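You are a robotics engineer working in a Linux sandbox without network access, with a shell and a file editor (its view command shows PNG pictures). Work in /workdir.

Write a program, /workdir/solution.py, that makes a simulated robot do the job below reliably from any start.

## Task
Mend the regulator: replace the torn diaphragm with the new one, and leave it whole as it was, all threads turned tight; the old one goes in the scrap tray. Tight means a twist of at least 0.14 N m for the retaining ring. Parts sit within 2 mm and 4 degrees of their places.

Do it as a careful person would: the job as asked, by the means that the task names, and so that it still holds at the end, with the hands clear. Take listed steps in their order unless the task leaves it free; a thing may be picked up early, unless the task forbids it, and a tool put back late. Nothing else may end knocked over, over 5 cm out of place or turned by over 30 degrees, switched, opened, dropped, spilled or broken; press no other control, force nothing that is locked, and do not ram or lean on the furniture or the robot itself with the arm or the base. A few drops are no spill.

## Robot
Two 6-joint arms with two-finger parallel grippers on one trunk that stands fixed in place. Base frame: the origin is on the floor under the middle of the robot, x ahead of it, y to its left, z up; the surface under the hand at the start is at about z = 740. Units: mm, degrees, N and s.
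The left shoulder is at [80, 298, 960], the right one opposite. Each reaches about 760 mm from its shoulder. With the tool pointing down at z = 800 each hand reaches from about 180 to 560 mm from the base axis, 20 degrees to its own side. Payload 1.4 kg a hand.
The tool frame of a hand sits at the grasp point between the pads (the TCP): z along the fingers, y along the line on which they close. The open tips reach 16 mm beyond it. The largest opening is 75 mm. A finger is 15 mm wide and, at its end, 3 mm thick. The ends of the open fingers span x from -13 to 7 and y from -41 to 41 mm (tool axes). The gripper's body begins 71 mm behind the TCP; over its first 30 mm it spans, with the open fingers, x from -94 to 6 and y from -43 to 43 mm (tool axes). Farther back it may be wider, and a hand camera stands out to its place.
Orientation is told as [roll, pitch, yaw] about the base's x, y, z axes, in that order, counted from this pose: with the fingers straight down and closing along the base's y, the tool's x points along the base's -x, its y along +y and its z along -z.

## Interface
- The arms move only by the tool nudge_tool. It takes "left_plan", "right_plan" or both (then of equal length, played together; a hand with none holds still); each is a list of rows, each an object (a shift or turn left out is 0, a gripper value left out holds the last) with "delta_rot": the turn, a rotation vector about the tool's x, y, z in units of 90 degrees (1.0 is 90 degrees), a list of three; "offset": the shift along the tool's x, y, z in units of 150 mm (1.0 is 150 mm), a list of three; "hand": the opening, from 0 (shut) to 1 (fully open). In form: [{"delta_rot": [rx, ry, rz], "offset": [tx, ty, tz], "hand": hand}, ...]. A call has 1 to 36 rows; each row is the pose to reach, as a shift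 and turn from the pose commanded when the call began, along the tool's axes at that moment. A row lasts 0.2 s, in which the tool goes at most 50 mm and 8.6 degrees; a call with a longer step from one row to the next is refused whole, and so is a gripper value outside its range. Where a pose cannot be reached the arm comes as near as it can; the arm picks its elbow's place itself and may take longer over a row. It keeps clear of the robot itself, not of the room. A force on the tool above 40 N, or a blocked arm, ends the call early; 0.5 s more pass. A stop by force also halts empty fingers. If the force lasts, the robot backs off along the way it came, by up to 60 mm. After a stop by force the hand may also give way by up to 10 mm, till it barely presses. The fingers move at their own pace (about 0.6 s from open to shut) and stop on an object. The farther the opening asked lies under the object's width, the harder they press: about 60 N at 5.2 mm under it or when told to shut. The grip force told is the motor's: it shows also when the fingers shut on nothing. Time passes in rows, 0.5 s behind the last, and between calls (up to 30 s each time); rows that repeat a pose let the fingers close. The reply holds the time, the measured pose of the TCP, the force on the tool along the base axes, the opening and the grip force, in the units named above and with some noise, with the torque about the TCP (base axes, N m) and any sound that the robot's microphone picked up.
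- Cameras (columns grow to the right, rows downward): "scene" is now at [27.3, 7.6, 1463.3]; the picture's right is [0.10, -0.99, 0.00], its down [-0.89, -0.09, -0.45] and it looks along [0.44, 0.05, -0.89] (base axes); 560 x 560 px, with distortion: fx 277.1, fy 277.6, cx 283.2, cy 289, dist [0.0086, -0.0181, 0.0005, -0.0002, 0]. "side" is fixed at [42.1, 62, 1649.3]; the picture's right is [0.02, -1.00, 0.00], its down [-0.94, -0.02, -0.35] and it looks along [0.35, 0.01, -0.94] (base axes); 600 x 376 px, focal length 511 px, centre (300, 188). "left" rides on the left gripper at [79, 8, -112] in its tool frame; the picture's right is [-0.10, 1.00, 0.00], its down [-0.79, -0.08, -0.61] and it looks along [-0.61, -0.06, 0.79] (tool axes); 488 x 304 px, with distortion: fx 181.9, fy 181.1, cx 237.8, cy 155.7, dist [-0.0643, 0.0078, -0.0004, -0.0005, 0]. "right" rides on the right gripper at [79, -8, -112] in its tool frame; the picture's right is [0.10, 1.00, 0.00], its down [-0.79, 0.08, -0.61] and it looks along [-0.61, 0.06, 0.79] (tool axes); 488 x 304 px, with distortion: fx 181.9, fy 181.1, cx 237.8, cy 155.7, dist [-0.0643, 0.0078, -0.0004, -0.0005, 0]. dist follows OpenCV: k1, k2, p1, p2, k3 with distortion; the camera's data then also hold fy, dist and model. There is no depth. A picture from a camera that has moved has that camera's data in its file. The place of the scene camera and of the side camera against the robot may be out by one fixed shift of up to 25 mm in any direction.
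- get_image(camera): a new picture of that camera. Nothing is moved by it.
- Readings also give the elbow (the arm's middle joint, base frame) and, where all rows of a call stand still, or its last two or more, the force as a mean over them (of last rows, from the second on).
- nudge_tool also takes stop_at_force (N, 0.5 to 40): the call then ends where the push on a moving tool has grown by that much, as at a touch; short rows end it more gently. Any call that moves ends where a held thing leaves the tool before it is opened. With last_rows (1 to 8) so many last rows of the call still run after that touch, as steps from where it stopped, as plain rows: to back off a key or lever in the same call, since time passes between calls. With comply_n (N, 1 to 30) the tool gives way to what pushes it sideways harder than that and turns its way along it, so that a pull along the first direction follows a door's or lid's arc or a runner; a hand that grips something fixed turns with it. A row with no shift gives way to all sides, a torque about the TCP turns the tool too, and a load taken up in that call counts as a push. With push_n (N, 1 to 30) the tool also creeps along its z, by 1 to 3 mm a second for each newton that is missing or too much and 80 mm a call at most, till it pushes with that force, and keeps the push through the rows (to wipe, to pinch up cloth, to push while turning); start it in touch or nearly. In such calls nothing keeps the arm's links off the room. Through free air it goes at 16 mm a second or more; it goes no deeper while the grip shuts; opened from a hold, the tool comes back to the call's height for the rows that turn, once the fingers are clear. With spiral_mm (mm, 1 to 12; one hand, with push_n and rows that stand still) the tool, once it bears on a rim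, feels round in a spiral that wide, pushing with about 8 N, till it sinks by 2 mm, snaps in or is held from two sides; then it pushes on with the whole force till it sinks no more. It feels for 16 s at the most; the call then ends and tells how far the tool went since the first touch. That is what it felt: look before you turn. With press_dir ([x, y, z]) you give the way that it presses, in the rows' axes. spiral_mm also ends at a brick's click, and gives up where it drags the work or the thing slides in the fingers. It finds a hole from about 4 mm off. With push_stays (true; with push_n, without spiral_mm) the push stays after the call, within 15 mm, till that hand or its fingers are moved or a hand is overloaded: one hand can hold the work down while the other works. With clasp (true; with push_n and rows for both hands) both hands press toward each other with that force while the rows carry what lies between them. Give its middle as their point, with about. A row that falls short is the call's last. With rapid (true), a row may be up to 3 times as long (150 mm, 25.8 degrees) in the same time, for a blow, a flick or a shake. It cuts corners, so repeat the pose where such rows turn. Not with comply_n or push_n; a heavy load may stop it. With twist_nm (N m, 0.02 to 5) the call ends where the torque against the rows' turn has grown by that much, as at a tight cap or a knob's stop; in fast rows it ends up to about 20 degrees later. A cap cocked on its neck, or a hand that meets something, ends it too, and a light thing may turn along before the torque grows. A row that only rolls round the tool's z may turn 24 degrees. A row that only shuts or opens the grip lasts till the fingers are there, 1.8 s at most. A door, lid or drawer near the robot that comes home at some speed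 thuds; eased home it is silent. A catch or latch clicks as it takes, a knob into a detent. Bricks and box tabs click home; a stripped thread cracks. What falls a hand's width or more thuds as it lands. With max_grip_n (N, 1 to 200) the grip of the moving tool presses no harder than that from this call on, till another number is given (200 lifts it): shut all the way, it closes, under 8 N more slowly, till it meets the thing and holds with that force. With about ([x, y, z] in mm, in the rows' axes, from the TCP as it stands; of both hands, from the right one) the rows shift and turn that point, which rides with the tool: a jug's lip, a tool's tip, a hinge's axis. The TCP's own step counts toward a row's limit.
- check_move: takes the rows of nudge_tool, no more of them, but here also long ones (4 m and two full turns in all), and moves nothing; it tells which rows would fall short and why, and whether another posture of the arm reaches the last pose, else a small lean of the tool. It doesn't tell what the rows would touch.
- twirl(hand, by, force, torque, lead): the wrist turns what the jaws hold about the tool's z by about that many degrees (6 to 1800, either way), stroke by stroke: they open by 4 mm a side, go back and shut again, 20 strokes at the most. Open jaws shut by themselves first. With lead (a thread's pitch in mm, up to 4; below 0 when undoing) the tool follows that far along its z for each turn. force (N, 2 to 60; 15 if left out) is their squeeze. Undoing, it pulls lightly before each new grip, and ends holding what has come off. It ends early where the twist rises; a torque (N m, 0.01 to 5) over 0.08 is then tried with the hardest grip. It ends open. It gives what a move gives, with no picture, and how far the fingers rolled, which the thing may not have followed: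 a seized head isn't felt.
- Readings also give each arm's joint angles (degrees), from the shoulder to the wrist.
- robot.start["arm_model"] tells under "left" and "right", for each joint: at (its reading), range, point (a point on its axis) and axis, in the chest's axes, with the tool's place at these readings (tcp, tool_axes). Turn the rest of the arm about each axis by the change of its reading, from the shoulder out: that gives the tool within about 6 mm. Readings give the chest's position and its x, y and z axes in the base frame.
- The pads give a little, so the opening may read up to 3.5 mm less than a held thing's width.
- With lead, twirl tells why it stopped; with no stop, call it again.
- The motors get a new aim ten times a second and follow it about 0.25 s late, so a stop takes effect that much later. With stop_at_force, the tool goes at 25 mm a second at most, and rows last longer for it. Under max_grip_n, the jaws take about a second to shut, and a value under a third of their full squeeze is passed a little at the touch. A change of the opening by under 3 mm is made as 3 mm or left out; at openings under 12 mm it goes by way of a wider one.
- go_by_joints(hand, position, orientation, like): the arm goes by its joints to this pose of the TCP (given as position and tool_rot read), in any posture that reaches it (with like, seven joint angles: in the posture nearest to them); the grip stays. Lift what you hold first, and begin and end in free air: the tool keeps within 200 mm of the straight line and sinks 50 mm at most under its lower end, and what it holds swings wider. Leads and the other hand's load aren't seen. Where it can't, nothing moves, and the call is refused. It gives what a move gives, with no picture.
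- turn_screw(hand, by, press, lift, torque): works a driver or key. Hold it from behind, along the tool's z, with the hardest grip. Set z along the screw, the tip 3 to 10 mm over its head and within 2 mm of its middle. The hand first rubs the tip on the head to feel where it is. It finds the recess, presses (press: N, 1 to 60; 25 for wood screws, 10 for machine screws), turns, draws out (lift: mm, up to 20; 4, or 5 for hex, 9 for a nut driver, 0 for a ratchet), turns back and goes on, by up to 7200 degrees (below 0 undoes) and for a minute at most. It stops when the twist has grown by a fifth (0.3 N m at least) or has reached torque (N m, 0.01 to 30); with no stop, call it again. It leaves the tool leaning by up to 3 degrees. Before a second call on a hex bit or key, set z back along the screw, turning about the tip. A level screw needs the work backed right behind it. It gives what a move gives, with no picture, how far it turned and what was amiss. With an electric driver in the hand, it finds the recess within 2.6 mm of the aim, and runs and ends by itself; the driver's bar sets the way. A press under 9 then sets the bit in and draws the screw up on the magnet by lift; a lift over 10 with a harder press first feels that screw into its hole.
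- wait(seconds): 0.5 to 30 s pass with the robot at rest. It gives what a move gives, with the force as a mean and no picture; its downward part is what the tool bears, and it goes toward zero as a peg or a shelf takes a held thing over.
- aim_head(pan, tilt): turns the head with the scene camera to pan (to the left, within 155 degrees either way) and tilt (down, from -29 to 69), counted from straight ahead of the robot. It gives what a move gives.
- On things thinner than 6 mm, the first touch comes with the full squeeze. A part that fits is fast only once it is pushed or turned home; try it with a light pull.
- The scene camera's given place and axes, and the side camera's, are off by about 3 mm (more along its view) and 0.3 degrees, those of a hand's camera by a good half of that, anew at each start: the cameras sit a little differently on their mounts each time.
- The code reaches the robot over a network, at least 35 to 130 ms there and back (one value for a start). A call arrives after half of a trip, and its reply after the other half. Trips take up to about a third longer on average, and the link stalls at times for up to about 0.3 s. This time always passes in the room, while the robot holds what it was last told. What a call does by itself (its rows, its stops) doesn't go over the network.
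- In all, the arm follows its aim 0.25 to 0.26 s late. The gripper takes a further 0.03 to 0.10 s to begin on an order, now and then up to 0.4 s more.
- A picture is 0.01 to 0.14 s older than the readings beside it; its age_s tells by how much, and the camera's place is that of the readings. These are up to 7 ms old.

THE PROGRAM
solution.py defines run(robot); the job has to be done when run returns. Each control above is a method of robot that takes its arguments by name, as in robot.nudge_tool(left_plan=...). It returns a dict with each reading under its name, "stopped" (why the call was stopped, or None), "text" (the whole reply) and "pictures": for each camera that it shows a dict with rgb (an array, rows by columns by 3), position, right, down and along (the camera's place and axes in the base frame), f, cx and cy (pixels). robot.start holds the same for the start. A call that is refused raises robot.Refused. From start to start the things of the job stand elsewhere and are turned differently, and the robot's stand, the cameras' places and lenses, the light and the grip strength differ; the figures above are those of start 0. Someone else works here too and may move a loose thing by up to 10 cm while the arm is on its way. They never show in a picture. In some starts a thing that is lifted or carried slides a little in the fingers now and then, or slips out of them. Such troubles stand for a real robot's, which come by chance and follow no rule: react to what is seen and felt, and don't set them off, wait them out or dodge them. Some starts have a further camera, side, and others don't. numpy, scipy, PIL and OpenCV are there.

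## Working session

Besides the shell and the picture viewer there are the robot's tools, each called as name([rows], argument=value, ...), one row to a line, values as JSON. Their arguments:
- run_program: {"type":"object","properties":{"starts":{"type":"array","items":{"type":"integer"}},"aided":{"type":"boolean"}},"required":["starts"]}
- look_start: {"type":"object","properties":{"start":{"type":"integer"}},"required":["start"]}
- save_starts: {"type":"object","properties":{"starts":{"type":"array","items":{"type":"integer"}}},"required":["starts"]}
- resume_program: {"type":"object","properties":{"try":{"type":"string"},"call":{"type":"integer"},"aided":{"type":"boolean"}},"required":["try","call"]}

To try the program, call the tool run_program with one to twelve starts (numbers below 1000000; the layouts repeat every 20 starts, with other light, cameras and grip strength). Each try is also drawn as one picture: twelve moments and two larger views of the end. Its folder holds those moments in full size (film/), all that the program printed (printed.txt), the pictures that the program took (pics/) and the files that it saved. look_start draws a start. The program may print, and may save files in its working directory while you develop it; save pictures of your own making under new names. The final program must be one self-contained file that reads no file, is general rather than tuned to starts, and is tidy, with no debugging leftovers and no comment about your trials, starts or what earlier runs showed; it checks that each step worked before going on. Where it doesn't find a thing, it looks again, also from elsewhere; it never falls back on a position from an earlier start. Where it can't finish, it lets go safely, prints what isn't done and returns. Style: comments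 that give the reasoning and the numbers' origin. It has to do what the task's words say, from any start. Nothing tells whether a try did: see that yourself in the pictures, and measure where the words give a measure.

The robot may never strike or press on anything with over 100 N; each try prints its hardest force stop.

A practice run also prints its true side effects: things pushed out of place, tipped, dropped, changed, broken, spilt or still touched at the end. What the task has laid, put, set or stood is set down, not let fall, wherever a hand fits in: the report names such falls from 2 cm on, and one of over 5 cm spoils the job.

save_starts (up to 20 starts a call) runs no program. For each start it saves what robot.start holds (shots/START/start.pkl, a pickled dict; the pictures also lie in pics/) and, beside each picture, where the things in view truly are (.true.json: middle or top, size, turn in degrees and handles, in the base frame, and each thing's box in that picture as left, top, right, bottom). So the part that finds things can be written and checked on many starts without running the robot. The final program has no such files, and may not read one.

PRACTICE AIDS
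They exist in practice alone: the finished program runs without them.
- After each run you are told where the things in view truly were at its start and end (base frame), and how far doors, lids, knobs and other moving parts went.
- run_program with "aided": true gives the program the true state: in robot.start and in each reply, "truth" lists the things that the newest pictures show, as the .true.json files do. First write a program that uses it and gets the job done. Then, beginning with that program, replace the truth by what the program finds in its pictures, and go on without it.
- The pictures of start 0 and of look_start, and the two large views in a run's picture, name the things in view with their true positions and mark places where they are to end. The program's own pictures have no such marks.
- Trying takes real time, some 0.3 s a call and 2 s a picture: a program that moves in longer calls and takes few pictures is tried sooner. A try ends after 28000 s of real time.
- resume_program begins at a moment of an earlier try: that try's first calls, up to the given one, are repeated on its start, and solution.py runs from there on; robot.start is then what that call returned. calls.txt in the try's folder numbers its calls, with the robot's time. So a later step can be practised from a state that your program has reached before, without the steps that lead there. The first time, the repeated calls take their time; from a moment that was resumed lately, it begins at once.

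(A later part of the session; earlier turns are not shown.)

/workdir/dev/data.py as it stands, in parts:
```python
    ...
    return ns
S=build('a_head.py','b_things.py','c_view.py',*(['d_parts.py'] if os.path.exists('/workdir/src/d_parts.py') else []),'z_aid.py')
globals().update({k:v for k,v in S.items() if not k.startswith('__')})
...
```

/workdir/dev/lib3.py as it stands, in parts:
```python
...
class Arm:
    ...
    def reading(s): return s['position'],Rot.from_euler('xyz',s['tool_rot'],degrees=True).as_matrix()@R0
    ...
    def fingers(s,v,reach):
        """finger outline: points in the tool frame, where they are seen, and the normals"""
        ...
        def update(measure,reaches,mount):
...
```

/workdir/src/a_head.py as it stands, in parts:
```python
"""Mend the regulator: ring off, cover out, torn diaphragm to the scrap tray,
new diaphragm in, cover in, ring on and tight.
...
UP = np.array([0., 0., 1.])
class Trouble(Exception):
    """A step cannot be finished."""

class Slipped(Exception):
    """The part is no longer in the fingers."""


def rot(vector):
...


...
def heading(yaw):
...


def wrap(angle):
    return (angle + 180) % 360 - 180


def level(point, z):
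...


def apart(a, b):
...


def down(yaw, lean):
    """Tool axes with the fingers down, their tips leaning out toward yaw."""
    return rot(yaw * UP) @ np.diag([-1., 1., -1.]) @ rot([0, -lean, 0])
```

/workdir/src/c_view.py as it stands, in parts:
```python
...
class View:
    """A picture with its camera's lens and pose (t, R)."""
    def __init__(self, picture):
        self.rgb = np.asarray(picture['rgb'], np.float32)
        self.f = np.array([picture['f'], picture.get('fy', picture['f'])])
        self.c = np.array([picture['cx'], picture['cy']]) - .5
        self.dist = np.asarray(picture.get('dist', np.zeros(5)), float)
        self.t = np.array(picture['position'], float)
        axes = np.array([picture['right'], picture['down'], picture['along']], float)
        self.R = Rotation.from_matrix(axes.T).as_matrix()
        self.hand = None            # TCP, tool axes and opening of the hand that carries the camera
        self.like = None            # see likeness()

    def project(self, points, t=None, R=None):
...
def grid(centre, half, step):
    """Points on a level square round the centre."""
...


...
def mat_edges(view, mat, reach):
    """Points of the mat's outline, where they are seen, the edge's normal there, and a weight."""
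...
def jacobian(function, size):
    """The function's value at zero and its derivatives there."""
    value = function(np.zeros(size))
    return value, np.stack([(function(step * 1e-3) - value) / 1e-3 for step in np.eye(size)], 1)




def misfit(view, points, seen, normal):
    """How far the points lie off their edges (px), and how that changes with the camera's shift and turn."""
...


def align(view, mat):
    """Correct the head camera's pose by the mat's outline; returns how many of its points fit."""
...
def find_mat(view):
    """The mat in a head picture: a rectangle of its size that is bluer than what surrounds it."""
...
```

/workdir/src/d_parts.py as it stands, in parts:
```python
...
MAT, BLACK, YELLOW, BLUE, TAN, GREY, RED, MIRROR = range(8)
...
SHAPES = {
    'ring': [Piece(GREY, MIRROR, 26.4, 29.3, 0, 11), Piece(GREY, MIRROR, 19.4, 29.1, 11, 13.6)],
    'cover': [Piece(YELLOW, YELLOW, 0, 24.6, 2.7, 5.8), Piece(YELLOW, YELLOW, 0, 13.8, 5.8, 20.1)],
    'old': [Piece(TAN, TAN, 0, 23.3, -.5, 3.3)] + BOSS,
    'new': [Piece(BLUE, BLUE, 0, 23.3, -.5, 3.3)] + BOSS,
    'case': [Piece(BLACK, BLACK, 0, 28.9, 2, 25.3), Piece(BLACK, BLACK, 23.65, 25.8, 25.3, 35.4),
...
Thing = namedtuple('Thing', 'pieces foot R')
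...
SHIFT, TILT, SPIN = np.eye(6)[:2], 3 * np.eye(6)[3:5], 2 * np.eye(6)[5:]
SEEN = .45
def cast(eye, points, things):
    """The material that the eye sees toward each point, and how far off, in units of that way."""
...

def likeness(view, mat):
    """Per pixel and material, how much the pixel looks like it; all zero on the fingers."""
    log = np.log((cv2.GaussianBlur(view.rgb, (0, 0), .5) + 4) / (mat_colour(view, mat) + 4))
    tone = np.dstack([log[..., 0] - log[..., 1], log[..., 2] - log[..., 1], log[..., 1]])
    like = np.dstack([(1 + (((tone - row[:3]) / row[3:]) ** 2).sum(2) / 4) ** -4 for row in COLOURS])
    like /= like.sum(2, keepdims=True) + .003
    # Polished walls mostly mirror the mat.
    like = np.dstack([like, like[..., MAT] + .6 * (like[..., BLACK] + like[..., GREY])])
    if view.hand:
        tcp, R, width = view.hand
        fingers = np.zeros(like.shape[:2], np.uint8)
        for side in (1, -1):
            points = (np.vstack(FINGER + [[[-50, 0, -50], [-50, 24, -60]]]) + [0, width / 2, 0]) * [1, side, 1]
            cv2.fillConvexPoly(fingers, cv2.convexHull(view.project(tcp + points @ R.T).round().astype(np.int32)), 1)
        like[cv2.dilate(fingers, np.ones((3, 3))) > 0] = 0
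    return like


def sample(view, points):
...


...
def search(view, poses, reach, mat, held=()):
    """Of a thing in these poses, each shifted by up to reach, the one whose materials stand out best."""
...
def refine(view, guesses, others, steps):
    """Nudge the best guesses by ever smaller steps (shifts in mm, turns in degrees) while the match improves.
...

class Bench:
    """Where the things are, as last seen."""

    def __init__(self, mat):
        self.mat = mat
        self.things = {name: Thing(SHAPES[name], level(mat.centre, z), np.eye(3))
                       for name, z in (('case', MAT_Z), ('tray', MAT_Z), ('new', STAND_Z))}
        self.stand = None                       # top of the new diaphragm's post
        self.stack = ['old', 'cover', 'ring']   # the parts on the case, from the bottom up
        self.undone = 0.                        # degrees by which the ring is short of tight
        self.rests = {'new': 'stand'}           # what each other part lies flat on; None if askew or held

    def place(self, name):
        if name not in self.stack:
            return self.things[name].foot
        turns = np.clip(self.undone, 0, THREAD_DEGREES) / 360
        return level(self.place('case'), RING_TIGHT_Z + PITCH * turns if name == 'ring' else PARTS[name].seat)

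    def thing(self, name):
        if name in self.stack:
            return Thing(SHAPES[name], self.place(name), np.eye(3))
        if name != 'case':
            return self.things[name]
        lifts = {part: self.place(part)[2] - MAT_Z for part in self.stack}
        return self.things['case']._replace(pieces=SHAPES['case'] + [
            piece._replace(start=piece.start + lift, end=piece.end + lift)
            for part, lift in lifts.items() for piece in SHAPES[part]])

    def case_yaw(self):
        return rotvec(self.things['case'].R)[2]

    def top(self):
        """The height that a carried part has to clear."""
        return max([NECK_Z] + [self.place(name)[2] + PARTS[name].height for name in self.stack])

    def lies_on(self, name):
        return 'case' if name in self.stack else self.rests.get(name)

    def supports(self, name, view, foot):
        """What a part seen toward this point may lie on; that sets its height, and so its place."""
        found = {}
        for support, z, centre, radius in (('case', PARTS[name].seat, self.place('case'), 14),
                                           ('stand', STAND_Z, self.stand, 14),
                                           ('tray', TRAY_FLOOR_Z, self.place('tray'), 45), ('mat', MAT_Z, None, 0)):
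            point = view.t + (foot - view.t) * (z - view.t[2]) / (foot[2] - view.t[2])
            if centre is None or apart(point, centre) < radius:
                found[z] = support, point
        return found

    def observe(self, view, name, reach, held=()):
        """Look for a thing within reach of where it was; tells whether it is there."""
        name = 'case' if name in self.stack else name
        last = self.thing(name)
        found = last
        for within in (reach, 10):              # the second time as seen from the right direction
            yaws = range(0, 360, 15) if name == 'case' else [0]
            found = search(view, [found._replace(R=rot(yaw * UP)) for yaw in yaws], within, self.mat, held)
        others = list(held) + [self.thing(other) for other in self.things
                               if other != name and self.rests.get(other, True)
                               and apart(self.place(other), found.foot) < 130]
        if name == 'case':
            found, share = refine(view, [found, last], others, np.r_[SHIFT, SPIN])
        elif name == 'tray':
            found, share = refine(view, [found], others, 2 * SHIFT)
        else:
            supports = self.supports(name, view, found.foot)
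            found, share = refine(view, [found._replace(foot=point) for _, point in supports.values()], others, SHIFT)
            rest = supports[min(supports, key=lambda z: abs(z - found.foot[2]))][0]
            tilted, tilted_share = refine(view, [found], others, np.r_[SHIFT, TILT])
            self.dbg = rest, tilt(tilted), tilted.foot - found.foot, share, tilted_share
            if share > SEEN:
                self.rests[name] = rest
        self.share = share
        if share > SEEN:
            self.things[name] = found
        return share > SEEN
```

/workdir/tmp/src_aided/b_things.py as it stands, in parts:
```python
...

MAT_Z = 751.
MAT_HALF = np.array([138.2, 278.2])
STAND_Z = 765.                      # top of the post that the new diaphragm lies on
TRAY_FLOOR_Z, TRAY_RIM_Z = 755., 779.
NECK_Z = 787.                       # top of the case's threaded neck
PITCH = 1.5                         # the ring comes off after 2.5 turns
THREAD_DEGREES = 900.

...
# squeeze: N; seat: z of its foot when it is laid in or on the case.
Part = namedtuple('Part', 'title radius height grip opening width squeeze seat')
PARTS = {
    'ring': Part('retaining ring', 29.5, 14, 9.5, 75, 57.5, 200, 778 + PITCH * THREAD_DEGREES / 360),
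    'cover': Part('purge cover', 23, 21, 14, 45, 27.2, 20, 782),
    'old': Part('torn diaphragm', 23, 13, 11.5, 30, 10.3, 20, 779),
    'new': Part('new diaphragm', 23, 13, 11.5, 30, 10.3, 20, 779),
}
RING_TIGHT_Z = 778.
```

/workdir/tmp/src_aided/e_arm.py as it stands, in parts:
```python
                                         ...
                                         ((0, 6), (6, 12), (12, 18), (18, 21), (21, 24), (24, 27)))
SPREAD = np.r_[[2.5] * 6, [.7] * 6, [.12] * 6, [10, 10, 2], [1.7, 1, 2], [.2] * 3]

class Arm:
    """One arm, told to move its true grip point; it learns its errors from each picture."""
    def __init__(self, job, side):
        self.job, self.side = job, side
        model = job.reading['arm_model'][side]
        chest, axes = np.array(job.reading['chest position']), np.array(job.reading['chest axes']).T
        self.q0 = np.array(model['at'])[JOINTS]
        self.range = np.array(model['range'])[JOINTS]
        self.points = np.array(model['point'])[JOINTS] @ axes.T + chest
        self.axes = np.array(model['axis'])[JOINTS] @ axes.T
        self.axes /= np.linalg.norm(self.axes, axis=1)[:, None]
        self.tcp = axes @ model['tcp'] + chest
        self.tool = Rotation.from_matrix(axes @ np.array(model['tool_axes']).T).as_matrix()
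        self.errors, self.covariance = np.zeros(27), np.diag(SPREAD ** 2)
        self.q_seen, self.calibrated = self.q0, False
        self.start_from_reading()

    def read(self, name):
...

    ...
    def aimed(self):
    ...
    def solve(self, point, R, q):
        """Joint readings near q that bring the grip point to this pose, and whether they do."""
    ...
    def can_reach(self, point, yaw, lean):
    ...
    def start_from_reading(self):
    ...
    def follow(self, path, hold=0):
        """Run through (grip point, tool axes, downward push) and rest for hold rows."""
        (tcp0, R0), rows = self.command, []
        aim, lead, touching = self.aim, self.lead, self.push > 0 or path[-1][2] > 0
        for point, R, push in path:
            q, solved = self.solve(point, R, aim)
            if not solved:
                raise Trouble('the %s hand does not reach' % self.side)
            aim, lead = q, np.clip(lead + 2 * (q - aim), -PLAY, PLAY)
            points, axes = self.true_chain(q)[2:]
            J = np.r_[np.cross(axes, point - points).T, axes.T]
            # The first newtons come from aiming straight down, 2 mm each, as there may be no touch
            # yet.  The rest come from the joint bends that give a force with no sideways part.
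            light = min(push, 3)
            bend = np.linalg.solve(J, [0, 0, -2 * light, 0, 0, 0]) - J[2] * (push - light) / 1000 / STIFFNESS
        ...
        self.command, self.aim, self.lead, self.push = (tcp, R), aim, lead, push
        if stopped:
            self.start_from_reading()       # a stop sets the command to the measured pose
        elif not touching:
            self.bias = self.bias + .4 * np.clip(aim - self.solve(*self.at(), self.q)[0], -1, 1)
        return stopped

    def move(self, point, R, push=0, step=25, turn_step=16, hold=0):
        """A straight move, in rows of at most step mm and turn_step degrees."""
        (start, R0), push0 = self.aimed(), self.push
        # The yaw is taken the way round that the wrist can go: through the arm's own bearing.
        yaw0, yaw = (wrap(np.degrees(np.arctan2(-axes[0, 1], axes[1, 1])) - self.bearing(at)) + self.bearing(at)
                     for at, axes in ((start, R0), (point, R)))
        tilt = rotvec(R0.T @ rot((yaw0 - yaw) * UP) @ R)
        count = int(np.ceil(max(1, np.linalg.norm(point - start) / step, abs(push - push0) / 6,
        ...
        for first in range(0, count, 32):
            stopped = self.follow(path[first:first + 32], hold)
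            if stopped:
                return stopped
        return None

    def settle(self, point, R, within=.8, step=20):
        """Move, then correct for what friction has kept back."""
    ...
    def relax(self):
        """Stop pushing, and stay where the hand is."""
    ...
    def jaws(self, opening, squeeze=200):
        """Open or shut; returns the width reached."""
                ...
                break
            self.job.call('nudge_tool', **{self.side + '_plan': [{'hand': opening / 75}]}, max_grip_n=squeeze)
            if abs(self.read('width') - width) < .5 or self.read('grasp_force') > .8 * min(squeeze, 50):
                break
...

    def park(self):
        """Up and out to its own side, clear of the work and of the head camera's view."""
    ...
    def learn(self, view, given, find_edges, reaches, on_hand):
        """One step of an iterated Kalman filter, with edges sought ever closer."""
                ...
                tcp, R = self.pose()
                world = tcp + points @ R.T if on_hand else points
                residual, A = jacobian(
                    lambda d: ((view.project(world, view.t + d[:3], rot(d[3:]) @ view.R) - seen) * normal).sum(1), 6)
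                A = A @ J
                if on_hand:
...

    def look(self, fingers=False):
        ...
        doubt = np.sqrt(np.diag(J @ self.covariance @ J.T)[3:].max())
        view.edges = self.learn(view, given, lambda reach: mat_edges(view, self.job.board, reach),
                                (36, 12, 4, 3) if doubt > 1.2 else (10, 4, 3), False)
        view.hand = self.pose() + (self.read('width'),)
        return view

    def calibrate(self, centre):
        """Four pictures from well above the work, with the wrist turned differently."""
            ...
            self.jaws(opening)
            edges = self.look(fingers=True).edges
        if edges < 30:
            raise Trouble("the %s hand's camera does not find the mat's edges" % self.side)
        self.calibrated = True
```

```bash
cd /workdir; python - <<'E'
s=open('src/a_head.py').read()
s=s.replace('''class Slipped(Exception):''','class Slipped(Trouble):')
s=s.replace('''def wrap(angle):
    return (angle + 180) % 360 - 180
''','''def wrap(angle, near=0):
    return (angle - near + 180) % 360 - 180 + near
''')
s=s.replace('''@ rot([0, -lean, 0])
''','''@ rot([0, -lean, 0])


def yaw_of(R):
    """The yaw of a tool or a thing, from its y axis, which stays level."""
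    return np.degrees(np.arctan2(-R[0, 1], R[1, 1]))
''')
open('src/a_head.py','w').write(s)

s=open('src/b_things.py').read()
s=s.replace("45, 27.2, 20, 782","45, 27.2, 30, 782").replace("30, 10.3, 20, 779","30, 10.3, 30, 779")
open('src/b_things.py','w').write(s)

s=open('src/c_view.py').read()
s=s.replace("np.eye(size)], 1)\n\n\n\n\n","np.eye(size)], 1)\n\n\n")
open('src/c_view.py','w').write(s)

s=open('src/e_arm.py').read()
s=s.replace("[10, 10, 2], [1.7","[15, 15, 2], [1.7")
s=s.replace('''        if stopped:
            self.start_from_reading()       # a stop sets the command to the measured pose
        elif not touching:
            self.bias = self.bias + .4 * np.clip(aim - self.solve(*self.at(), self.q)[0], -1, 1)
        return stopped
''','''        self.check(stopped)
        if not touching:
            self.bias = self.bias + .4 * np.clip(aim - self.solve(*self.at(), self.q)[0], -1, 1)

    def check(self, stopped):
        if stopped:
            self.start_from_reading()       # a stop sets the command to the measured pose
            raise (Slipped if 'left the tool' in stopped else Trouble)(stopped)
''')
s=s.replace('''        yaw0, yaw = (wrap(np.degrees(np.arctan2(-axes[0, 1], axes[1, 1])) - self.bearing(at)) + self.bearing(at)
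                     for at, axes in ((start, R0), (point, R)))
''','''        yaw0, yaw = wrap(yaw_of(R0), self.bearing(start)), wrap(yaw_of(R), self.bearing(point))
''')
s=s.replace('''            stopped = self.follow(path[first:first + 32], hold)
            if stopped:
                return stopped
        return None
''','''            self.follow(path[first:first + 32], hold)
''')
s=s.replace('''            self.job.call('nudge_tool', **{self.side + '_plan': [{'hand': opening / 75}]}, max_grip_n=squeeze)
''','''            self.check(self.job.call('nudge_tool', **{self.side + '_plan': [{'hand': opening / 75}]},
                                     max_grip_n=squeeze))
''')
s=s.replace('''                world = tcp + points @ R.T if on_hand else points
                residual, A = jacobian(
                    lambda d: ((view.project(world, view.t + d[:3], rot(d[3:]) @ view.R) - seen) * normal).sum(1), 6)
''','''                residual, A = misfit(view, tcp + points @ R.T if on_hand else points, seen, normal)
''')
s=s.replace('''        view.edges = self.learn(view, given, lambda reach: mat_edges(view, self.job.board, reach),
                                (36, 12, 4, 3) if doubt > 1.2 else (10, 4, 3), False)
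        view.hand = self.pose() + (self.read('width'),)
''','''        mat = self.job.bench.mat
        self.edges = self.learn(view, given, lambda reach: mat_edges(view, mat, reach),
                                (48, 16, 6, 3) if doubt > 1.2 else (10, 4, 3), False)
        view.like = likeness(view, mat, self.pose() + (self.read('width'),))
''')
s=s.replace('''            edges = self.look(fingers=True).edges
        if edges < 30:''','''            self.look(fingers=True)
        if self.edges < 30:
            self.forget()''')
s=s.replace('''        self.errors, self.covariance = np.zeros(27), np.diag(SPREAD ** 2)
        self.q_seen, self.calibrated = self.q0, False
        self.start_from_reading()
''','''        self.forget()
        self.start_from_reading()

    def forget(self):
        self.errors, self.covariance, self.calibrated = np.zeros(27), np.diag(SPREAD ** 2), False
        self.q_seen, self.edges = self.q0, 0        # the posture of the last picture, and its edge points that fitted
''')
open('src/e_arm.py','w').write(s)

s=open('src/c_view.py').read()
s=s.replace("        self.hand = None            # TCP, tool axes and opening of the hand that carries the camera\n","")
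open('src/c_view.py','w').write(s)

s=open('src/d_parts.py').read()
s=s.replace('''def likeness(view, mat):
    """Per pixel and material, how much the pixel looks like it; all zero on the fingers."""''','''def likeness(view, mat, hand=None):
    """Per pixel and material, how much the pixel looks like it; zero on the fingers of hand (TCP, axes, opening)."""''')
s=s.replace("    if view.hand:\n        tcp, R, width = view.hand","    if hand:\n        tcp, R, width = hand")
s=s[:s.index('class Bench')]+'''class Bench:
    """Where the things are, as last seen."""

    def __init__(self, mat):
        self.mat = mat
        self.things = {name: Thing(SHAPES[name], level(mat.centre, z), np.eye(3))
                       for name, z in (('case', MAT_Z), ('tray', MAT_Z), ('new', STAND_Z))}
        self.stand = None                       # where the new diaphragm's post is
        self.stack = ['old', 'cover', 'ring']   # the parts that sit home in the case, from the bottom up
        self.undone = 0.                        # degrees by which the ring is short of tight
        self.rests = {'new': 'stand'}           # what each other part lies on; None if held or lost

    def place(self, name):
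        if name not in self.stack:
            return self.things[name].foot
        turns = np.clip(self.undone, 0, THREAD_DEGREES) / 360
        return level(self.place('case'), RING_TIGHT_Z + PITCH * turns if name == 'ring' else PARTS[name].seat)

    def thing(self, name):
        if name != 'case':
            return self.things[name]
        lifts = {part: self.place(part)[2] - MAT_Z for part in self.stack}
        return self.things['case']._replace(pieces=SHAPES['case'] + [
            piece._replace(start=piece.start + lift, end=piece.end + lift)
            for part, lift in lifts.items() for piece in SHAPES[part]])

    def near(self, point, but=None):
        return [self.thing(name) for name in self.things
                if name != but and self.rests.get(name, True) and apart(self.place(name), point) < 130]

    def case_yaw(self):
        return yaw_of(self.things['case'].R)

    def top(self):
        """The height that a carried part has to clear."""
        return max([NECK_Z] + [self.place(name)[2] + PARTS[name].height
                               for name in PARTS if self.lies_on(name) in ('case', 'neck')])

    def lies_on(self, name):
        return 'case' if name in self.stack else self.rests.get(name)

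    def loosen(self, name, foot):
        """Note that a part has left its place, and is thought to be here."""
        if name in self.stack:
            self.stack.remove(name)
        self.things[name], self.rests[name] = Thing(SHAPES[name], foot, np.eye(3)), None

    def join(self, name):
        """Note that a part sits home."""
        del self.things[name], self.rests[name]
        self.stack.append(name)
        self.undone = THREAD_DEGREES

    def supports(self, name, view, foot):
        """What a part seen toward this point may lie on; that sets its height, and so its place."""
        if self.stand is None:
            return {STAND_Z: ('stand', foot)}
        found = {}
        for support, z, centre, radius in (('neck', PARTS[name].seat, self.place('case'), 16),
                                           ('stand', STAND_Z, self.stand, 20),
                                           ('tray', TRAY_FLOOR_Z, self.place('tray'), 45), ('mat', MAT_Z, None, 0)):
            point = view.t + (foot - view.t) * (z - view.t[2]) / (foot[2] - view.t[2])
            if centre is None or apart(point, centre) < radius:
                found[z] = support, point
            if support == 'tray' and z in found:
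                break       # the tray's floor is too near the mat to tell them apart by height
        return found

    def observe(self, view, name, reach, held=()):
        """Look for a thing within reach of where it was; tells whether it is there."""
        name = 'case' if name in self.stack else name
        found = last = self.thing(name)
        for within in (reach, 10):              # the second time as seen from the right direction
            yaws = range(0, 360, 15) if name == 'case' else [0]
            found = search(view, [found._replace(R=rot(yaw * UP)) for yaw in yaws], within, self.mat, held)
        others = list(held) + self.near(found.foot, but=name)
        if name == 'case':
            found, share = refine(view, [found, last], others, np.r_[SHIFT, SPIN])
        elif name == 'tray':
            found, share = refine(view, [found], others, 2 * SHIFT)
        else:
            supports = self.supports(name, view, found.foot)
            found, share = refine(view, [found._replace(foot=point) for _, point in supports.values()], others, SHIFT)
            if share > SEEN:
                self.rests[name] = supports[min(supports, key=lambda z: abs(z - found.foot[2]))][0]
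        if share > SEEN:
            self.things[name] = found
        return share > SEEN

    def sits_home(self, view, name):
        """Whether a part on the neck lies centred and flat: one that rests on the rim is seen off and tilted."""
        if not (self.observe(view, 'case', 10) and self.observe(view, name, 10)):
            return False
        tilted = refine(view, [self.things[name]], [self.thing('case')], np.r_[SHIFT, TILT])[0]
        return apart(self.place(name), self.place('case')) < 2.5 and tilt(tilted) < 12
'''
open('src/d_parts.py','w').write(s)
E
cat > src/f_job.py <<'E'
# ---------------------------------------------------------------------- the job

LEANS = (13, 20, 26, 32)        # 13 degrees sets the fingertips' corner down; more reaches farther
RUN_PUSH = 10.                  # N that keep the case still while the ring runs free
FIRM_PUSH = 27.                 # the mat then holds about 0.26 N m
MOST_PUSH = 36.                 # the robot stops at 40 N
TIGHT = .2                      # the 0.14 N m asked, and a margin for the wrist's friction
TIP = 8.                        # degrees: puts a part's low edge 3 mm under its middle


class Job:
    def __init__(self, robot):
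        self.robot, self.reading = robot, robot.start
        self.arms = [Arm(self, 'left'), Arm(self, 'right')]
        self.arm = None                 # the one at work; the other is parked
        self.bench = None
        self.home = None                # the case as it stood before it was touched
        self.held = None                # the part that is being carried
        self.hang = np.zeros(3)         # its foot from the grip point, in the tool's axes
        self.first_hang = None          # the same when it was taken
        self.lean = None                # the tool's lean at which it is level
        self.crooked = False            # whether it has slid or tipped in the fingers since

    def call(self, name, **arguments):
        self.reading = getattr(self.robot, name)(**arguments)
        return self.reading['stopped']

    def picture(self, camera):
        return View(self.robot.get_image(camera=camera)['pictures'][camera])

    # Looking.

    def survey(self):
        """Find the mat and the things on it with the head camera; the hand cameras refine that later."""
        for arm in self.arms:
            arm.park()
        for pan, tilt in ((0, 60), (12, 52), (-12, 66)):
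            self.call('aim_head', pan=pan, tilt=tilt)
            view = self.picture('scene')
            mat = find_mat(view)
            if mat:
                bench, view.like = Bench(mat), likeness(view, mat)
                if all(bench.observe(view, name, 290) for name in ('case', 'tray', 'new')):
                    self.bench, bench.stand = bench, bench.place('new')
                    return
        raise Trouble('the regulator, the new diaphragm and the tray are not all to be seen')

    def in_hand(self):
        """The carried part, as a list of things that hide others."""
        point, R = self.arm.at()
        return [Thing(SHAPES[self.held], point + R @ self.hang, np.eye(3))] if self.held else []

    def look(self):
        """A picture from the hand; it also tells how the carried part sits in the fingers."""
        view = self.arm.look()
        for thing in self.in_hand():
            point, R = self.arm.at()
            sight = (thing.foot - view.t) / np.linalg.norm(thing.foot - view.t)
            shifts = np.c_[[R[:, 1], np.cross(sight, R[:, 1])], np.zeros((2, 3))]
            behind = self.bench.near(point)
            thing, share = refine(view, [thing], behind, shifts)
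            # Flat pads let a round part tip only about the line on which they close.
            tipped = refine(view, [thing], behind, np.r_[shifts, [np.r_[0, 0, 0, 3 * R[:, 1]]]])[0]
            if share > SEEN:
                self.hang = R.T @ (thing.foot - point)
            self.crooked = share < SEEN or tilt(tipped) > 8 or np.linalg.norm(self.hang - self.first_hang) > 5
        return view

    def find(self, name):
        """Look for a thing.  True if it shows from here, False if only from farther off."""
        if self.bench.observe(self.look(), name, 110, self.in_hand()):
            return True
        point, R = self.arm.aimed()
        self.go(level(point, max(point[2], 865)), R)
        if self.bench.observe(self.look(), name, 200, self.in_hand()):
            return False
        if not self.held:
            self.arm.park()
        view = self.picture('scene')
        align(view, self.bench.mat)
        view.like = likeness(view, self.bench.mat)
        if self.bench.observe(view, name, 400, self.in_hand()):
            return False
        raise Trouble('the %s is nowhere to be seen' % TITLES[name])

    def hover(self, name, above, attitude):
        """Bring the grip point, or the carried part's foot, this far over a thing's foot, wherever that is now."""
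        for _ in range(6):
            aim, case = self.bench.place(name), self.bench.things['case']
            R = attitude(aim)
            self.travel(aim + above * UP - R @ self.hang, R)
            seen = self.find(name)
            # The hands shift the case by less than 30 mm; if someone else has moved it, it stays there.
            if apart(case.foot, self.bench.place('case')) > 30:
                self.home = None
            if seen and np.linalg.norm(aim - self.bench.place(name)) < 4:
                if self.home is None and (name == 'case' or name in self.bench.stack):
                    self.home = self.bench.things['case']
                return R
        raise Trouble('the %s does not stay in one place' % TITLES[name])

    # Choosing a hand and its attitude.

    def use_hand(self, *points):
        """The hand at work if it reaches these points easily, else the one that is nearer."""
        reach = {arm: max(apart(point, arm.points[0]) for point in points) for arm in self.arms}
        arm = self.arm if self.arm and reach[self.arm] < 490 else min(self.arms, key=reach.get)
        if arm is not self.arm or not arm.calibrated:
            if self.arm and self.arm is not arm:
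                self.arm.park()
            self.arm = arm
            if not arm.calibrated:
                arm.calibrate(self.bench.place('case'))
            self.travel(level(points[0], 850), self.attitude(points[0], self.lean_for(*points)))

    def yaw_for(self, point, lean):
        bearing = self.arm.bearing(point)
        for turn in (0, 25, -25, 50, -50, 75, -75):
            if all(self.arm.can_reach(level(point, z), bearing + turn, lean) for z in (point[2] + 10, 835)):
                return bearing + turn
        return None

    def lean_for(self, *points):
        """A carried part has to stay level, so one lean serves for a whole carry."""
        for lean in LEANS:
            if all(self.yaw_for(point, lean) is not None for point in points):
                return lean
        raise Trouble('the work is out of reach')

    def attitude(self, point, lean=None):
        yaw = self.yaw_for(point, lean or self.lean)
        if yaw is None:
            raise Trouble('the work is out of reach')
        return down(yaw, lean or self.lean)

    def swing_for(self):
        """The lean and half stroke with which the wrist can go round the ring."""
        ring = self.bench.place('ring')
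        for lean, swing in ((13, 88), (13, 66), (20, 66), (26, 55), (32, 44), (32, 30)):
            if all(self.arm.can_reach(level(ring, z), self.arm.bearing(ring) + turn, lean)
                   for turn in (-swing, 0, swing) for z in (785, 825)):
                return lean, swing
        raise Trouble('the ring is out of reach')

    def travel(self, point, R):
        """Up if need be, across, and down."""
        start, R0 = self.arm.aimed()
        clear = self.bench.top() + 5 + (-(R @ self.hang)[2] if self.held else 8)
        if apart(start, point) > 12:
            if start[2] < clear - 1:
                self.go(level(start, clear), R0, step=10)
            if point[2] < clear - 1:
                self.go(level(point, clear), R)
        self.go(point, R)

    def go(self, point, R, **options):
        self.arm.move(point, R, **options)
        if self.held and not self.grips():
            raise Slipped('the %s has left the fingers' % TITLES[self.held])

    def grips(self):
        return self.arm.read('width') > PARTS[self.held].width - 5

    # Taking and putting.

    def grasp(self, name, attitude, heights=(32, 16)):
        """Come down on the part, looking on the way, and shut the fingers on it."""
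        part, arm = PARTS[name], self.arm
        arm.jaws(part.opening)
        for height in heights:
            R = self.hover(name, part.grip + height, attitude)
        # The fingertip's corner is 3 mm beyond and 6 mm beside the grip point: 4.3 mm down at 13 degrees.
        lean = np.arccos(-R[2, 2])
        arm.settle(self.bench.place(name) + UP * (part.grip + 3 * np.cos(lean) + 6 * np.sin(lean) - 4.3), R, step=8)
        if abs(arm.jaws(0, part.squeeze) - part.width) > 2.5:
            raise Trouble('the fingers get no proper hold of the %s' % TITLES[name])

    def release(self, opening, rise):
        self.arm.relax()
        if self.held:
            self.bench.loosen(self.held, self.in_hand()[0].foot)
        self.held, self.hang = None, np.zeros(3)
        self.arm.jaws(opening)
        point, R = self.arm.aimed()
        self.go(point + rise * UP, R, step=8)

    def take(self, name):
        bench = self.bench
        self.grasp(name, self.attitude)
        (point, R), foot, case = self.arm.at(), bench.place(name), bench.place('case')
        threaded = name == 'ring' and name in bench.stack
        self.held, self.crooked = name, False
        self.hang = self.first_hang = R.T @ (foot - point) * [1, 0, 1]      # the jaws centre it
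        bench.loosen(name, foot)
        self.go(point + 12 * UP, R, step=4)
        # A case that has risen with the ring is seen some 8 mm farther off.
        if threaded and not (bench.observe(self.look(), 'case', 20, self.in_hand())
                             and apart(case, bench.place('case')) < 5):
            self.go(point, R, push=2, step=3)
            self.release(75, 24)
            bench.join(name)
            bench.undone -= 90
            raise Trouble('the retaining ring is still on its thread')

    def set_down(self, foot, R):
        self.go(foot - R @ self.hang + 6 * UP, R, step=8)
        self.go(foot - R @ self.hang, R, push=3, step=3)    # the push finds the surface within 6 mm
        self.release(PARTS[self.held].opening, 32)

    def lay_aside(self):
        """Set the carried part on the mat: near the case, within easy reach, with room for the open fingers."""
        bench, case = self.bench, self.bench.place('case')
        spots = bench.mat.points(np.stack(np.meshgrid(*[np.arange(45 - half, half - 44, 5) for half in MAT_HALF]), -1))
        spots = spots.reshape(-1, 3)
        cost = (apart(spots, case) + 3 * np.maximum(0, abs(apart(spots, self.arm.points[0]) - 380) - 70)
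                + 3 * np.maximum(0, 320 - spots[:, 0]))
        taken = [(case, 48), (case - 45 * heading(bench.case_yaw()), 32), (bench.place('tray'), 71), (bench.stand, 23)]
        taken += [(bench.place(name), PARTS[name].radius) for name in bench.rests if name != self.held]
        for _ in range(5):
            room = np.min([apart(spots, centre) - radius for centre, radius in taken], 0)
            spot = spots[np.argmin(cost + 10 * np.maximum(0, 62 - room))]
            if self.yaw_for(spot, self.lean) is not None:
                R = self.attitude(spot)
                self.travel(level(spot, bench.top() + 5) - R @ self.hang, R)
                if is_bare(self.look(), spot, self.in_hand()):
                    return self.set_down(spot, R)
            taken.append((spot, 0))
        raise Trouble('there is no free place on the mat')

    def seat(self):
        """Put the carried part in or on the neck, whose play of half a millimetre is finer than the aim.

        Tipped, its low edge passes the rim some millimetres off.  Sliding then takes that
        edge to the neck's wall, which centres the part, and levelling it brings the rest home.
        """
        name, arm = self.held, self.arm
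        for above in (20, 5):
            R = self.hover('case', self.bench.top() + above - MAT_Z, self.attitude)
        if self.crooked:
            raise Trouble('the %s has shifted in the fingers' % TITLES[name])
        centre, yaw = self.bench.place('case'), yaw_of(R)
        tip = TIP if self.lean < 25 and arm.can_reach(level(centre, 795), yaw, self.lean + TIP) else -TIP
        # More lean lowers the edge toward the robot.  The ring's edge passes outside the neck.
        way = heading(yaw) * np.sign(tip) * (1 if name == 'ring' else -1)

        def pose(along, z, tip):
            R = down(yaw, self.lean + tip)
            return level(centre + along * way, z) - R @ self.hang, R

        back = -3 if name == 'ring' else -3.5
        arm.settle(*pose(back, NECK_Z + 7, tip), step=8)
        self.go(*pose(back, NECK_Z, tip), push=1, step=3)
        self.go(*pose(3, NECK_Z, tip), push=1, step=1.5)
        self.go(*pose(2.5, NECK_Z - 3, 0), push=1, turn_step=2)
        self.go(*pose(0, PARTS[name].seat, 0), push=3, step=1)
        self.release(PARTS[name].opening, 32)

    def check(self, name):
        """See where a part has come to lie."""
        if not self.find(name):
            self.use_hand(self.bench.place(name))
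            self.hover(name, 45, lambda point: self.attitude(point, self.lean_for(point)))
        if self.bench.lies_on(name) == 'neck' and self.bench.sits_home(self.look(), name):
            self.bench.join(name)

    def carry(self, name, goal):
        """Bring a part to the mat, the tray or the case, and see that it got there."""
        bench = self.bench
        if bench.lies_on(name) is None:
            self.check(name)
        if bench.lies_on(name) == 'neck' and goal == 'case':
            self.carry(name, 'mat')         # it lies askew; the mat sets it level again
        if bench.lies_on(name) == goal:
            return
        places = [bench.place(name)] + ([bench.place(goal)] if goal != 'mat' else [])
        self.use_hand(*places)
        self.lean = self.lean_for(*places)
        self.take(name)
        if goal == 'case':
            self.seat()
        elif goal == 'tray':
            R = self.hover('tray', bench.top() + 5 - MAT_Z, self.attitude)
            self.set_down(level(bench.place('tray'), TRAY_FLOOR_Z), R)
        else:
            self.lay_aside()
        self.check(name)
        if bench.lies_on(name) != goal:
            raise Trouble('the %s does not lie as it should' % TITLES[name])

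    def recover(self):
        """After trouble: set down what is still carried, open the hand and lift it clear."""
        if self.held and self.grips():
            self.lay_aside()
        elif self.arm:
            if self.held:
                self.bench.loosen(self.held, level(self.arm.at()[0], MAT_Z))
                self.held = None
            opening = np.clip(self.arm.read('width') + 20, 30, 75)
            self.release(opening, max(0, 830 - self.arm.at()[0][2]))

    # The ring.

    def grasp_ring(self, turn):
        """Take the ring with the wrist wound back; returns its yaw and lean, and how much of the turn it can make."""
        self.use_hand(self.bench.place('case'))
        lean, swing = self.swing_for()
        turn = np.clip(turn, -2 * swing, 2 * swing)
        start = self.arm.bearing(self.bench.place('case')) - turn / 2
        self.grasp('ring', lambda point: down(start, lean), heights=(24,))
        return start, lean, turn

    def release_ring(self):
        self.release(75, 24)
        if not self.find('case'):
            self.hover('case', 65, lambda point: self.attitude(point, self.lean_for(point)))

    def stroke(self, turn, push, until=None):
        """Turn the ring, pressing the case onto the mat, in steps until the twist is reached if one is given.

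        Returns whether it was, and the share of the turn that only dragged the case round.
        """
        arm, bench = self.arm, self.bench
        start, lean, turn = self.grasp_ring(turn)
        arm = self.arm
        (point, R), case_yaw, twists = arm.at(), bench.case_yaw(), [0, 0]
        self.go(point, down(start, lean), push=push)
        steps = int(abs(turn) // 11) if until else 1
        for share in np.arange(1, steps + 1) / steps:
            self.go(point, down(start + turn * share, lean), push=push, hold=3 if until else 0, turn_step=11)
            twists.append(-np.sign(turn) * arm.read('wrist_torque')[2])
            if until and min(twists[-2:]) >= until:
                break
        turned = wrap(yaw_of(arm.at()[1]) - yaw_of(R), turn / 2)
        self.release_ring()
        dragged = wrap(bench.case_yaw() - case_yaw, turned / 2)
        bench.undone += turned - dragged
        return bool(until) and min(twists[-2:]) >= until, dragged / turned

    def take_ring_off(self):
        bench, push = self.bench, FIRM_PUSH
        for _ in range(20):
            if 'ring' not in bench.stack or bench.undone > THREAD_DEGREES + 50:
                return self.carry('ring', 'mat')
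            # Short strokes while it is tight, since a ring that sticks only drags the case round.
            turn = 60 if bench.undone < 20 else THREAD_DEGREES + 90 - bench.undone
            dragged = self.stroke(turn, push)[1]
            push = RUN_PUSH if dragged < .5 else min(max(push + 5, FIRM_PUSH), MOST_PUSH)
        raise Trouble('the retaining ring does not come loose')

    def tighten(self):
        bench, free = self.bench, True
        for _ in range(20):
            if free and bench.undone > 110:
                free = self.stroke(60 - bench.undone, RUN_PUSH)[1] < .3
            # Once it bears, the twist grows by about 0.01 N m a degree until the case slides on the mat.
            elif self.stroke(-360, FIRM_PUSH, until=TIGHT)[0]:
                return
        raise Trouble('the retaining ring does not get tight')

    def square_up(self):
        """Set the regulator back as it stood.  It is lifted for that, so nothing twists the ring."""
        bench = self.bench
        for corrections in range(5):
            home = self.home or bench.things['case']
            turn = wrap(yaw_of(home.R) - bench.case_yaw())
            if abs(turn) < 3 + 2 * corrections and apart(home.foot, bench.place('case')) < 1.5 + corrections:
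                return
            start, lean, turn = self.grasp_ring(turn)
            point = self.arm.at()[0]
            goal = point + (self.home or home).foot - bench.place('case')
            self.go(point + 5 * UP, down(start, lean), step=3)
            self.arm.settle(goal + 5 * UP, down(start + turn, lean), step=5)
            self.go(goal, down(start + turn, lean), push=2, step=3)
            self.release_ring()
        raise Trouble('the regulator does not stand as it did')

    def steps(self):
        return [('find the work', self.survey),
                ('take the retaining ring off', self.take_ring_off),
                ('lift the purge cover out', lambda: self.carry('cover', 'mat')),
                ('put the torn diaphragm in the scrap tray', lambda: self.carry('old', 'tray')),
                ('put the new diaphragm in', lambda: self.carry('new', 'case')),
                ('put the purge cover back', lambda: self.carry('cover', 'case')),
                ('set the ring on the neck', lambda: self.carry('ring', 'case')),
                ('turn the ring tight', self.tighten),
                ('set the regulator straight', self.square_up),
                ('take the hands away', lambda: self.arm.park())]

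    def attempt(self, step, tries):
        """Tells whether the step got done."""
        for count in range(tries):
            try:
                if count:
                    self.recover()
                step()
                return True
            except (Trouble, self.robot.Refused) as trouble:
                print('Trouble: %s.' % trouble)
        return False


def run(robot):
    job = Job(robot)
    steps = job.steps()
    for number, (title, step) in enumerate(steps):
        if not job.attempt(step, 7):
            if job.attempt(job.recover, 2) and job.arm:
                job.attempt(job.arm.park, 1)
            print('Not done: %s.' % '; '.join(title for title, _ in steps[number:]))
            return
    print('The regulator is mended and tight, and the torn diaphragm lies in the scrap tray.')
E
python - <<'E'
s=open('/workdir/src/b_things.py').read()
s=s.replace("'title radius","'radius")
for t in ('retaining ring','purge cover','torn diaphragm','new diaphragm'): s=s.replace("Part('%s', "%t,"Part(")
s=s.replace("RING_TIGHT_Z = 778.\n","""RING_TIGHT_Z = 778.
TITLES = {'ring': 'retaining ring', 'cover': 'purge cover', 'old': 'torn diaphragm', 'new': 'new diaphragm',
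          'case': 'regulator', 'tray': 'scrap tray'}
""")
open('/workdir/src/b_things.py','w').write(s)
s=open('/workdir/src/d_parts.py').read()
s=s.replace('''class Bench:''','''def is_bare(view, spot, held):
    """Whether nothing lies on the mat round this spot, as far as it shows."""
    points = grid(spot, 24, 3)
    like = sample(view, points)[np.isinf(cast(view.t, points, held)[1])]
    return like[:, MAT].sum() >= .7 * like[:, :MIRROR].sum()


class Bench:''')
open('/workdir/src/d_parts.py','w').write(s)
E
```

```text
(no output)
```

```bash
cd /workdir; python - <<'E'
s=open('src/f_job.py').read()
s=s.replace("        self.home = None                # the case as it stood before it was touched\n","")
s=s.replace('''            aim, case = self.bench.place(name), self.bench.things['case']
''','''            aim = self.bench.place(name)
''')
s=s.replace('''            seen = self.find(name)
            # The hands shift the case by less than 30 mm; if someone else has moved it, it stays there.
            if apart(case.foot, self.bench.place('case')) > 30:
                self.home = None
            if seen and np.linalg.norm(aim - self.bench.place(name)) < 4:
                if self.home is None and (name == 'case' or name in self.bench.stack):
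                    self.home = self.bench.things['case']
''','''            if self.find(name) and np.linalg.norm(aim - self.bench.place(name)) < 4:
                if name == 'case' or name in self.bench.stack:
                    self.bench.home = self.bench.home or self.bench.things['case']
''')
s=s.replace("home = self.home or bench.things['case']","home = bench.home or bench.things['case']").replace("(self.home or home).foot","bench.home.foot")
s=s.replace('''        arm, bench = self.arm, self.bench
        start, lean, turn = self.grasp_ring(turn)
        arm = self.arm
''','''        start, lean, turn = self.grasp_ring(turn)
        arm, bench = self.arm, self.bench
''')
s=s.replace("((0, 60), (12, 52), (-12, 66))","((0, 62), (12, 54), (-12, 68))")
open('src/f_job.py','w').write(s)
s=open('src/d_parts.py').read()
s=s.replace('''        self.stand = None                       # where''','''        self.home = None                        # the case as it stood before the hands touched it
        self.stand = None                       # where''')
s=s.replace('''            found, share = refine(view, [found, last], others, np.r_[SHIFT, SPIN])
''','''            found, share = refine(view, [found, last], others, np.r_[SHIFT, SPIN])
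            if share > SEEN and apart(found.foot, last.foot) > 30:
                self.home = None                # the hands shift it less: someone else has put it here
''')
open('src/d_parts.py','w').write(s)
E
cat > src/z_aid.py <<'E'


import pickle, time, traceback, copy, sys
np.set_printoptions(precision=1,suppress=True,linewidth=200)
LOG=[]; OUT=[]
def note(*a): OUT.append(' '.join(str(x) for x in a))
_print=print
def print(*a): _print(*a); note('>>',*a)
NAMES={'ring':'retaining ring','cover':'purge cover','old':'torn diaphragm','new':'new diaphragm','case':'regulator case','tray':'scrap tray'}
def true_of(truth,name):
    for t in truth or []:
        if t['name']==NAMES.get(name,name):
            c=np.array(t['centre']); yaw=wrap(t['yaw']+90); c[2]=t['foot_top_z'][0]
            if name=='case': c=c+rot(yaw*UP)@[17,2,0]
            return c,yaw,t['tilt']
def frame_of(truth,mat):
    b=true_of(truth,'regulator job board')
    return None if not b else (lambda p: mat.points((p-b[0])[:2])+UP*(p[2]-MAT_Z))
JOB=[]
_observe,_refine,_sits,_bare=Bench.observe,refine,Bench.sits_home,is_bare
LAST=[]
def refine(*a): r=_refine(*a); LAST.append(r); return r
def observe(s,view,name,reach,held=()):
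    ok=_observe(s,view,name,reach,held); n='case' if name in s.stack else name; th,share=LAST[-1]; j=JOB[0]
    t=true_of(j.truth,n); f=frame_of(j.truth,s.mat); ex=''
    if t and f: ex='err %s tilt %d'%(th.foot-f(t[0]),t[2])+(' yawerr %.0f'%wrap(yaw_of(th.R)-t[1]-s.mat.yaw) if n=='case' else '')
    note('   #%d see'%(len(LOG)-1),n,'OK' if ok else 'MISSED','%.2f'%share,th.foot,'%.0f'%yaw_of(th.R) if n=='case' else s.rests.get(n),ex,'edges',j.arm and j.arm.edges)
    return ok
def sits(s,view,name):
    ok=_sits(s,view,name); t,c=true_of(JOB[0].truth,name),true_of(JOB[0].truth,'case')
    note('  SITS',name,ok,'off %.1f tilt %.1f'%(apart(s.place(name),s.place('case')),tilt(LAST[-1][0])),'true',t and c and (t[0]-c[0],t[2])); return ok
def is_bare(view,spot,held):
    points=grid(spot,24,3); like=sample(view,points)[np.isinf(cast(view.t,points,held)[1])]
    note('   bare %.2f'%(like[:,MAT].sum()/like[:,:MIRROR].sum()),spot); return _bare(view,spot,held)
Bench.observe,Bench.sits_home=observe,sits
_Job=Job
class Job(_Job):
    truth=None; step=''
    def __init__(s,robot): super().__init__(robot); JOB[:]=[s]
    def call(s,name,**k):
        st=super().call(name,**k); o=s.reading; a,b=o['text'].split('time_s',1); ex=(a+b.split('head pan, tilt')[-1].split(']',1)[-1]).replace('\n',' ; ').strip(' ;')
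        if ex: note('   !!',o['time_s'],ex[:300])
        return st
    def picture(s,camera):
        o=s.robot.get_image(camera=camera); s.truth=o.get('truth'); pic=o['pictures'][camera]; v=View(pic); b=s.bench
        LOG.append(dict(cam=camera,pic=dict(pic),view=v,truth=s.truth,step=s.step,held=s.held,hang=s.hang,
            bench=b and dict(mat=(b.mat.centre,b.mat.yaw),things={k:(t.foot,t.R) for k,t in b.things.items()},stack=list(b.stack),rests=dict(b.rests),undone=b.undone,stand=b.stand),
            reading={k:x for k,x in s.reading.items() if k not in('pictures','text','truth','arm_model')}))
        return v
    def look(s):
        n=len(LAST); v=super().look(); LOG[-1]['hand']=s.arm.pose()+(float(s.arm.read('width')),)
        if s.held:
            t=true_of(s.truth,s.held); f=frame_of(s.truth,s.bench.mat)
            note('   #%d held'%(len(LOG)-1),s.held,s.hang,'slid %.1f tilt %.1f share %.2f'%(np.linalg.norm(s.hang-s.first_hang),tilt(LAST[-1][0]),LAST[-2][1]),s.crooked,t and f and 'err %s tilt %d'%(s.in_hand()[0].foot-f(t[0]),t[2]))
        return v
    def st(s,tag):
        a=s.arm; g,R=a.at(); note('  %-12s t%.0f %s'%(tag,s.reading['time_s'],a.side),g,'aim',g-a.aimed()[0],'yaw %.0f'%yaw_of(R),'F',a.read('force'),'Tz %.2f'%a.read('wrist_torque')[2],'w',a.read('width'),a.read('grasp_force'))
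    def go(s,*a,**k):
        super().go(*a,**k)
        if k.get('push'): s.st('push %d'%k['push'])
    def stroke(s,*a,**k):
        r=super().stroke(*a,**k); t,c=true_of(s.truth,'ring'),true_of(s.truth,'case'); note('  STROKE',a,k,r,'undone %.0f'%s.bench.undone,'true rel',t and c and wrap(t[1]-c[1])); return r
    def grasp(s,name,*a,**k): super().grasp(name,*a,**k); s.st('grasp '+name)
    def attempt(s,step,tries):
        note('STEP',s.reading['time_s'],[t for t,_ in s.steps()][min(9,len([o for o in OUT if o.startswith('STEP')]))]); s.step=OUT[-1]; return super().attempt(step,tries)
def dump():
    for e in LOG:
        v=e.pop('view',None)
        if v: e.update(t=v.t,R=v.R)
    pickle.dump(LOG,open('log.pkl','wb')); open('notes.txt','w').write('\n'.join(OUT)+'\n')
_run=run
def run(robot):
    LOG.append(dict(cam=None,start={k:x for k,x in robot.start.items() if k!='pictures'}))
    try: _run(robot)
    except Exception: traceback.print_exc(file=sys.stdout)
    dump()
E
cat > build.sh <<'E'
#!/bin/sh
cd /workdir/src; cat a_head.py b_things.py c_view.py d_parts.py e_arm.py f_job.py "$@" > ../solution.py; cd ..; python -c "import ast;ast.parse(open('solution.py').read())" && wc -l solution.py
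E
chmod +x build.sh; ./build.sh z_aid.py
```

```text
1257 solution.py
```

run_program(starts=[25,28], aided=true)

```text
start 25: the program ran to its end; ended at 465 s after 392 calls; force stops 0; side effects: none; picture: runs/021_start25/film.png
truly, at the start (base frame, mm): new diaphragm middle [425.0, 155.0, 771.0], turned 90.0 degrees; purge cover middle [480.0, 20.0, 792.0], turned -90.0 degrees; retaining ring middle [480.0, 20.0, 785.0], turned -90.0 degrees; scrap top [510.0, -175.0, 755.0], turned -90.0 degrees; regulator case middle [463.0, 18.0, 769.0], turned -90.0 degrees; regulator job board middle [455.0, 20.0, 752.0], turned -90.0 degrees; scrap tray middle [510.0, -175.0, 765.0], turned -90.0 degrees
truly, at the end (base frame, mm): new diaphragm middle [479.0, 21.0, 785.0], turned -12.0 degrees; purge cover middle [480.0, 21.0, 792.0], turned -92.0 degrees; retaining ring middle [480.0, 22.0, 785.0], turned -8.0 degrees; torn diaphragm middle [512.0, -176.0, 761.0], turned -24.0 degrees; scrap top [510.0, -174.0, 755.0], turned -90.0 degrees; scrap tray middle [510.0, -174.0, 765.0], turned -90.0 degrees; blue hose middle [602.0, -405.0, 744.0]; red hose middle [602.0, -523.0, 744.0]; regulator case middle [463.0, 20.0, 769.0], turned -92.0 degrees; regulator job board middle [455.0, 20.0, 752.0], turned -90.0 degrees
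The regulator is mended and tight, and the torn diaphragm lies in the scrap tray.

start 28: the program ran to its end; ended at 409 s after 366 calls; force stops 0; side effects: none; picture: runs/021_start28/film.png
truly, at the start (base frame, mm): new diaphragm middle [325.0, 255.0, 771.0], turned 90.0 degrees; purge cover middle [380.0, 120.0, 792.0], turned -90.0 degrees; retaining ring middle [380.0, 120.0, 785.0], turned -90.0 degrees; scrap top [410.0, -75.0, 755.0], turned -90.0 degrees; regulator case middle [363.0, 118.0, 769.0], turned -90.0 degrees; scrap tray middle [410.0, -75.0, 765.0], turned -90.0 degrees; regulator job board middle [355.0, 120.0, 752.0], turned -90.0 degrees; regulator leaflet middle [624.0, 91.0, 873.0], turned -92.0 degrees; blue hose middle [502.0, -305.0, 744.0]
truly, at the end (base frame, mm): new diaphragm middle [379.0, 119.0, 785.0], turned 63.0 degrees; purge cover middle [379.0, 119.0, 792.0], turned -93.0 degrees; retaining ring middle [379.0, 119.0, 785.0], turned 19.0 degrees; torn diaphragm middle [414.0, -77.0, 761.0], turned -105.0 degrees; scrap top [410.0, -75.0, 755.0], turned -90.0 degrees; red hose middle [502.0, -423.0, 744.0]; blue hose middle [502.0, -305.0, 744.0]; regulator case middle [362.0, 117.0, 769.0], turned -93.0 degrees; regulator job board middle [355.0, 120.0, 752.0], turned -90.0 degrees; scrap tray middle [410.0, -75.0, 765.0], turned -90.0 degrees; blue hose plug middle [607.0, -337.0, 747.0], turned -90.0 degrees; red hose plug middle [607.0, -391.0, 747.0], turned -90.0 degrees; blue hose plug middle [607.0, -273.0, 747.0], turned -90.0 degrees; red hose plug middle [607.0, -455.0, 747.0], turned -90.0 degrees; green hose plug middle [607.0, -509.0, 747.0], turned -90.0 degrees
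The regulator is mended and tight, and the torn diaphragm lies in the scrap tray.
```

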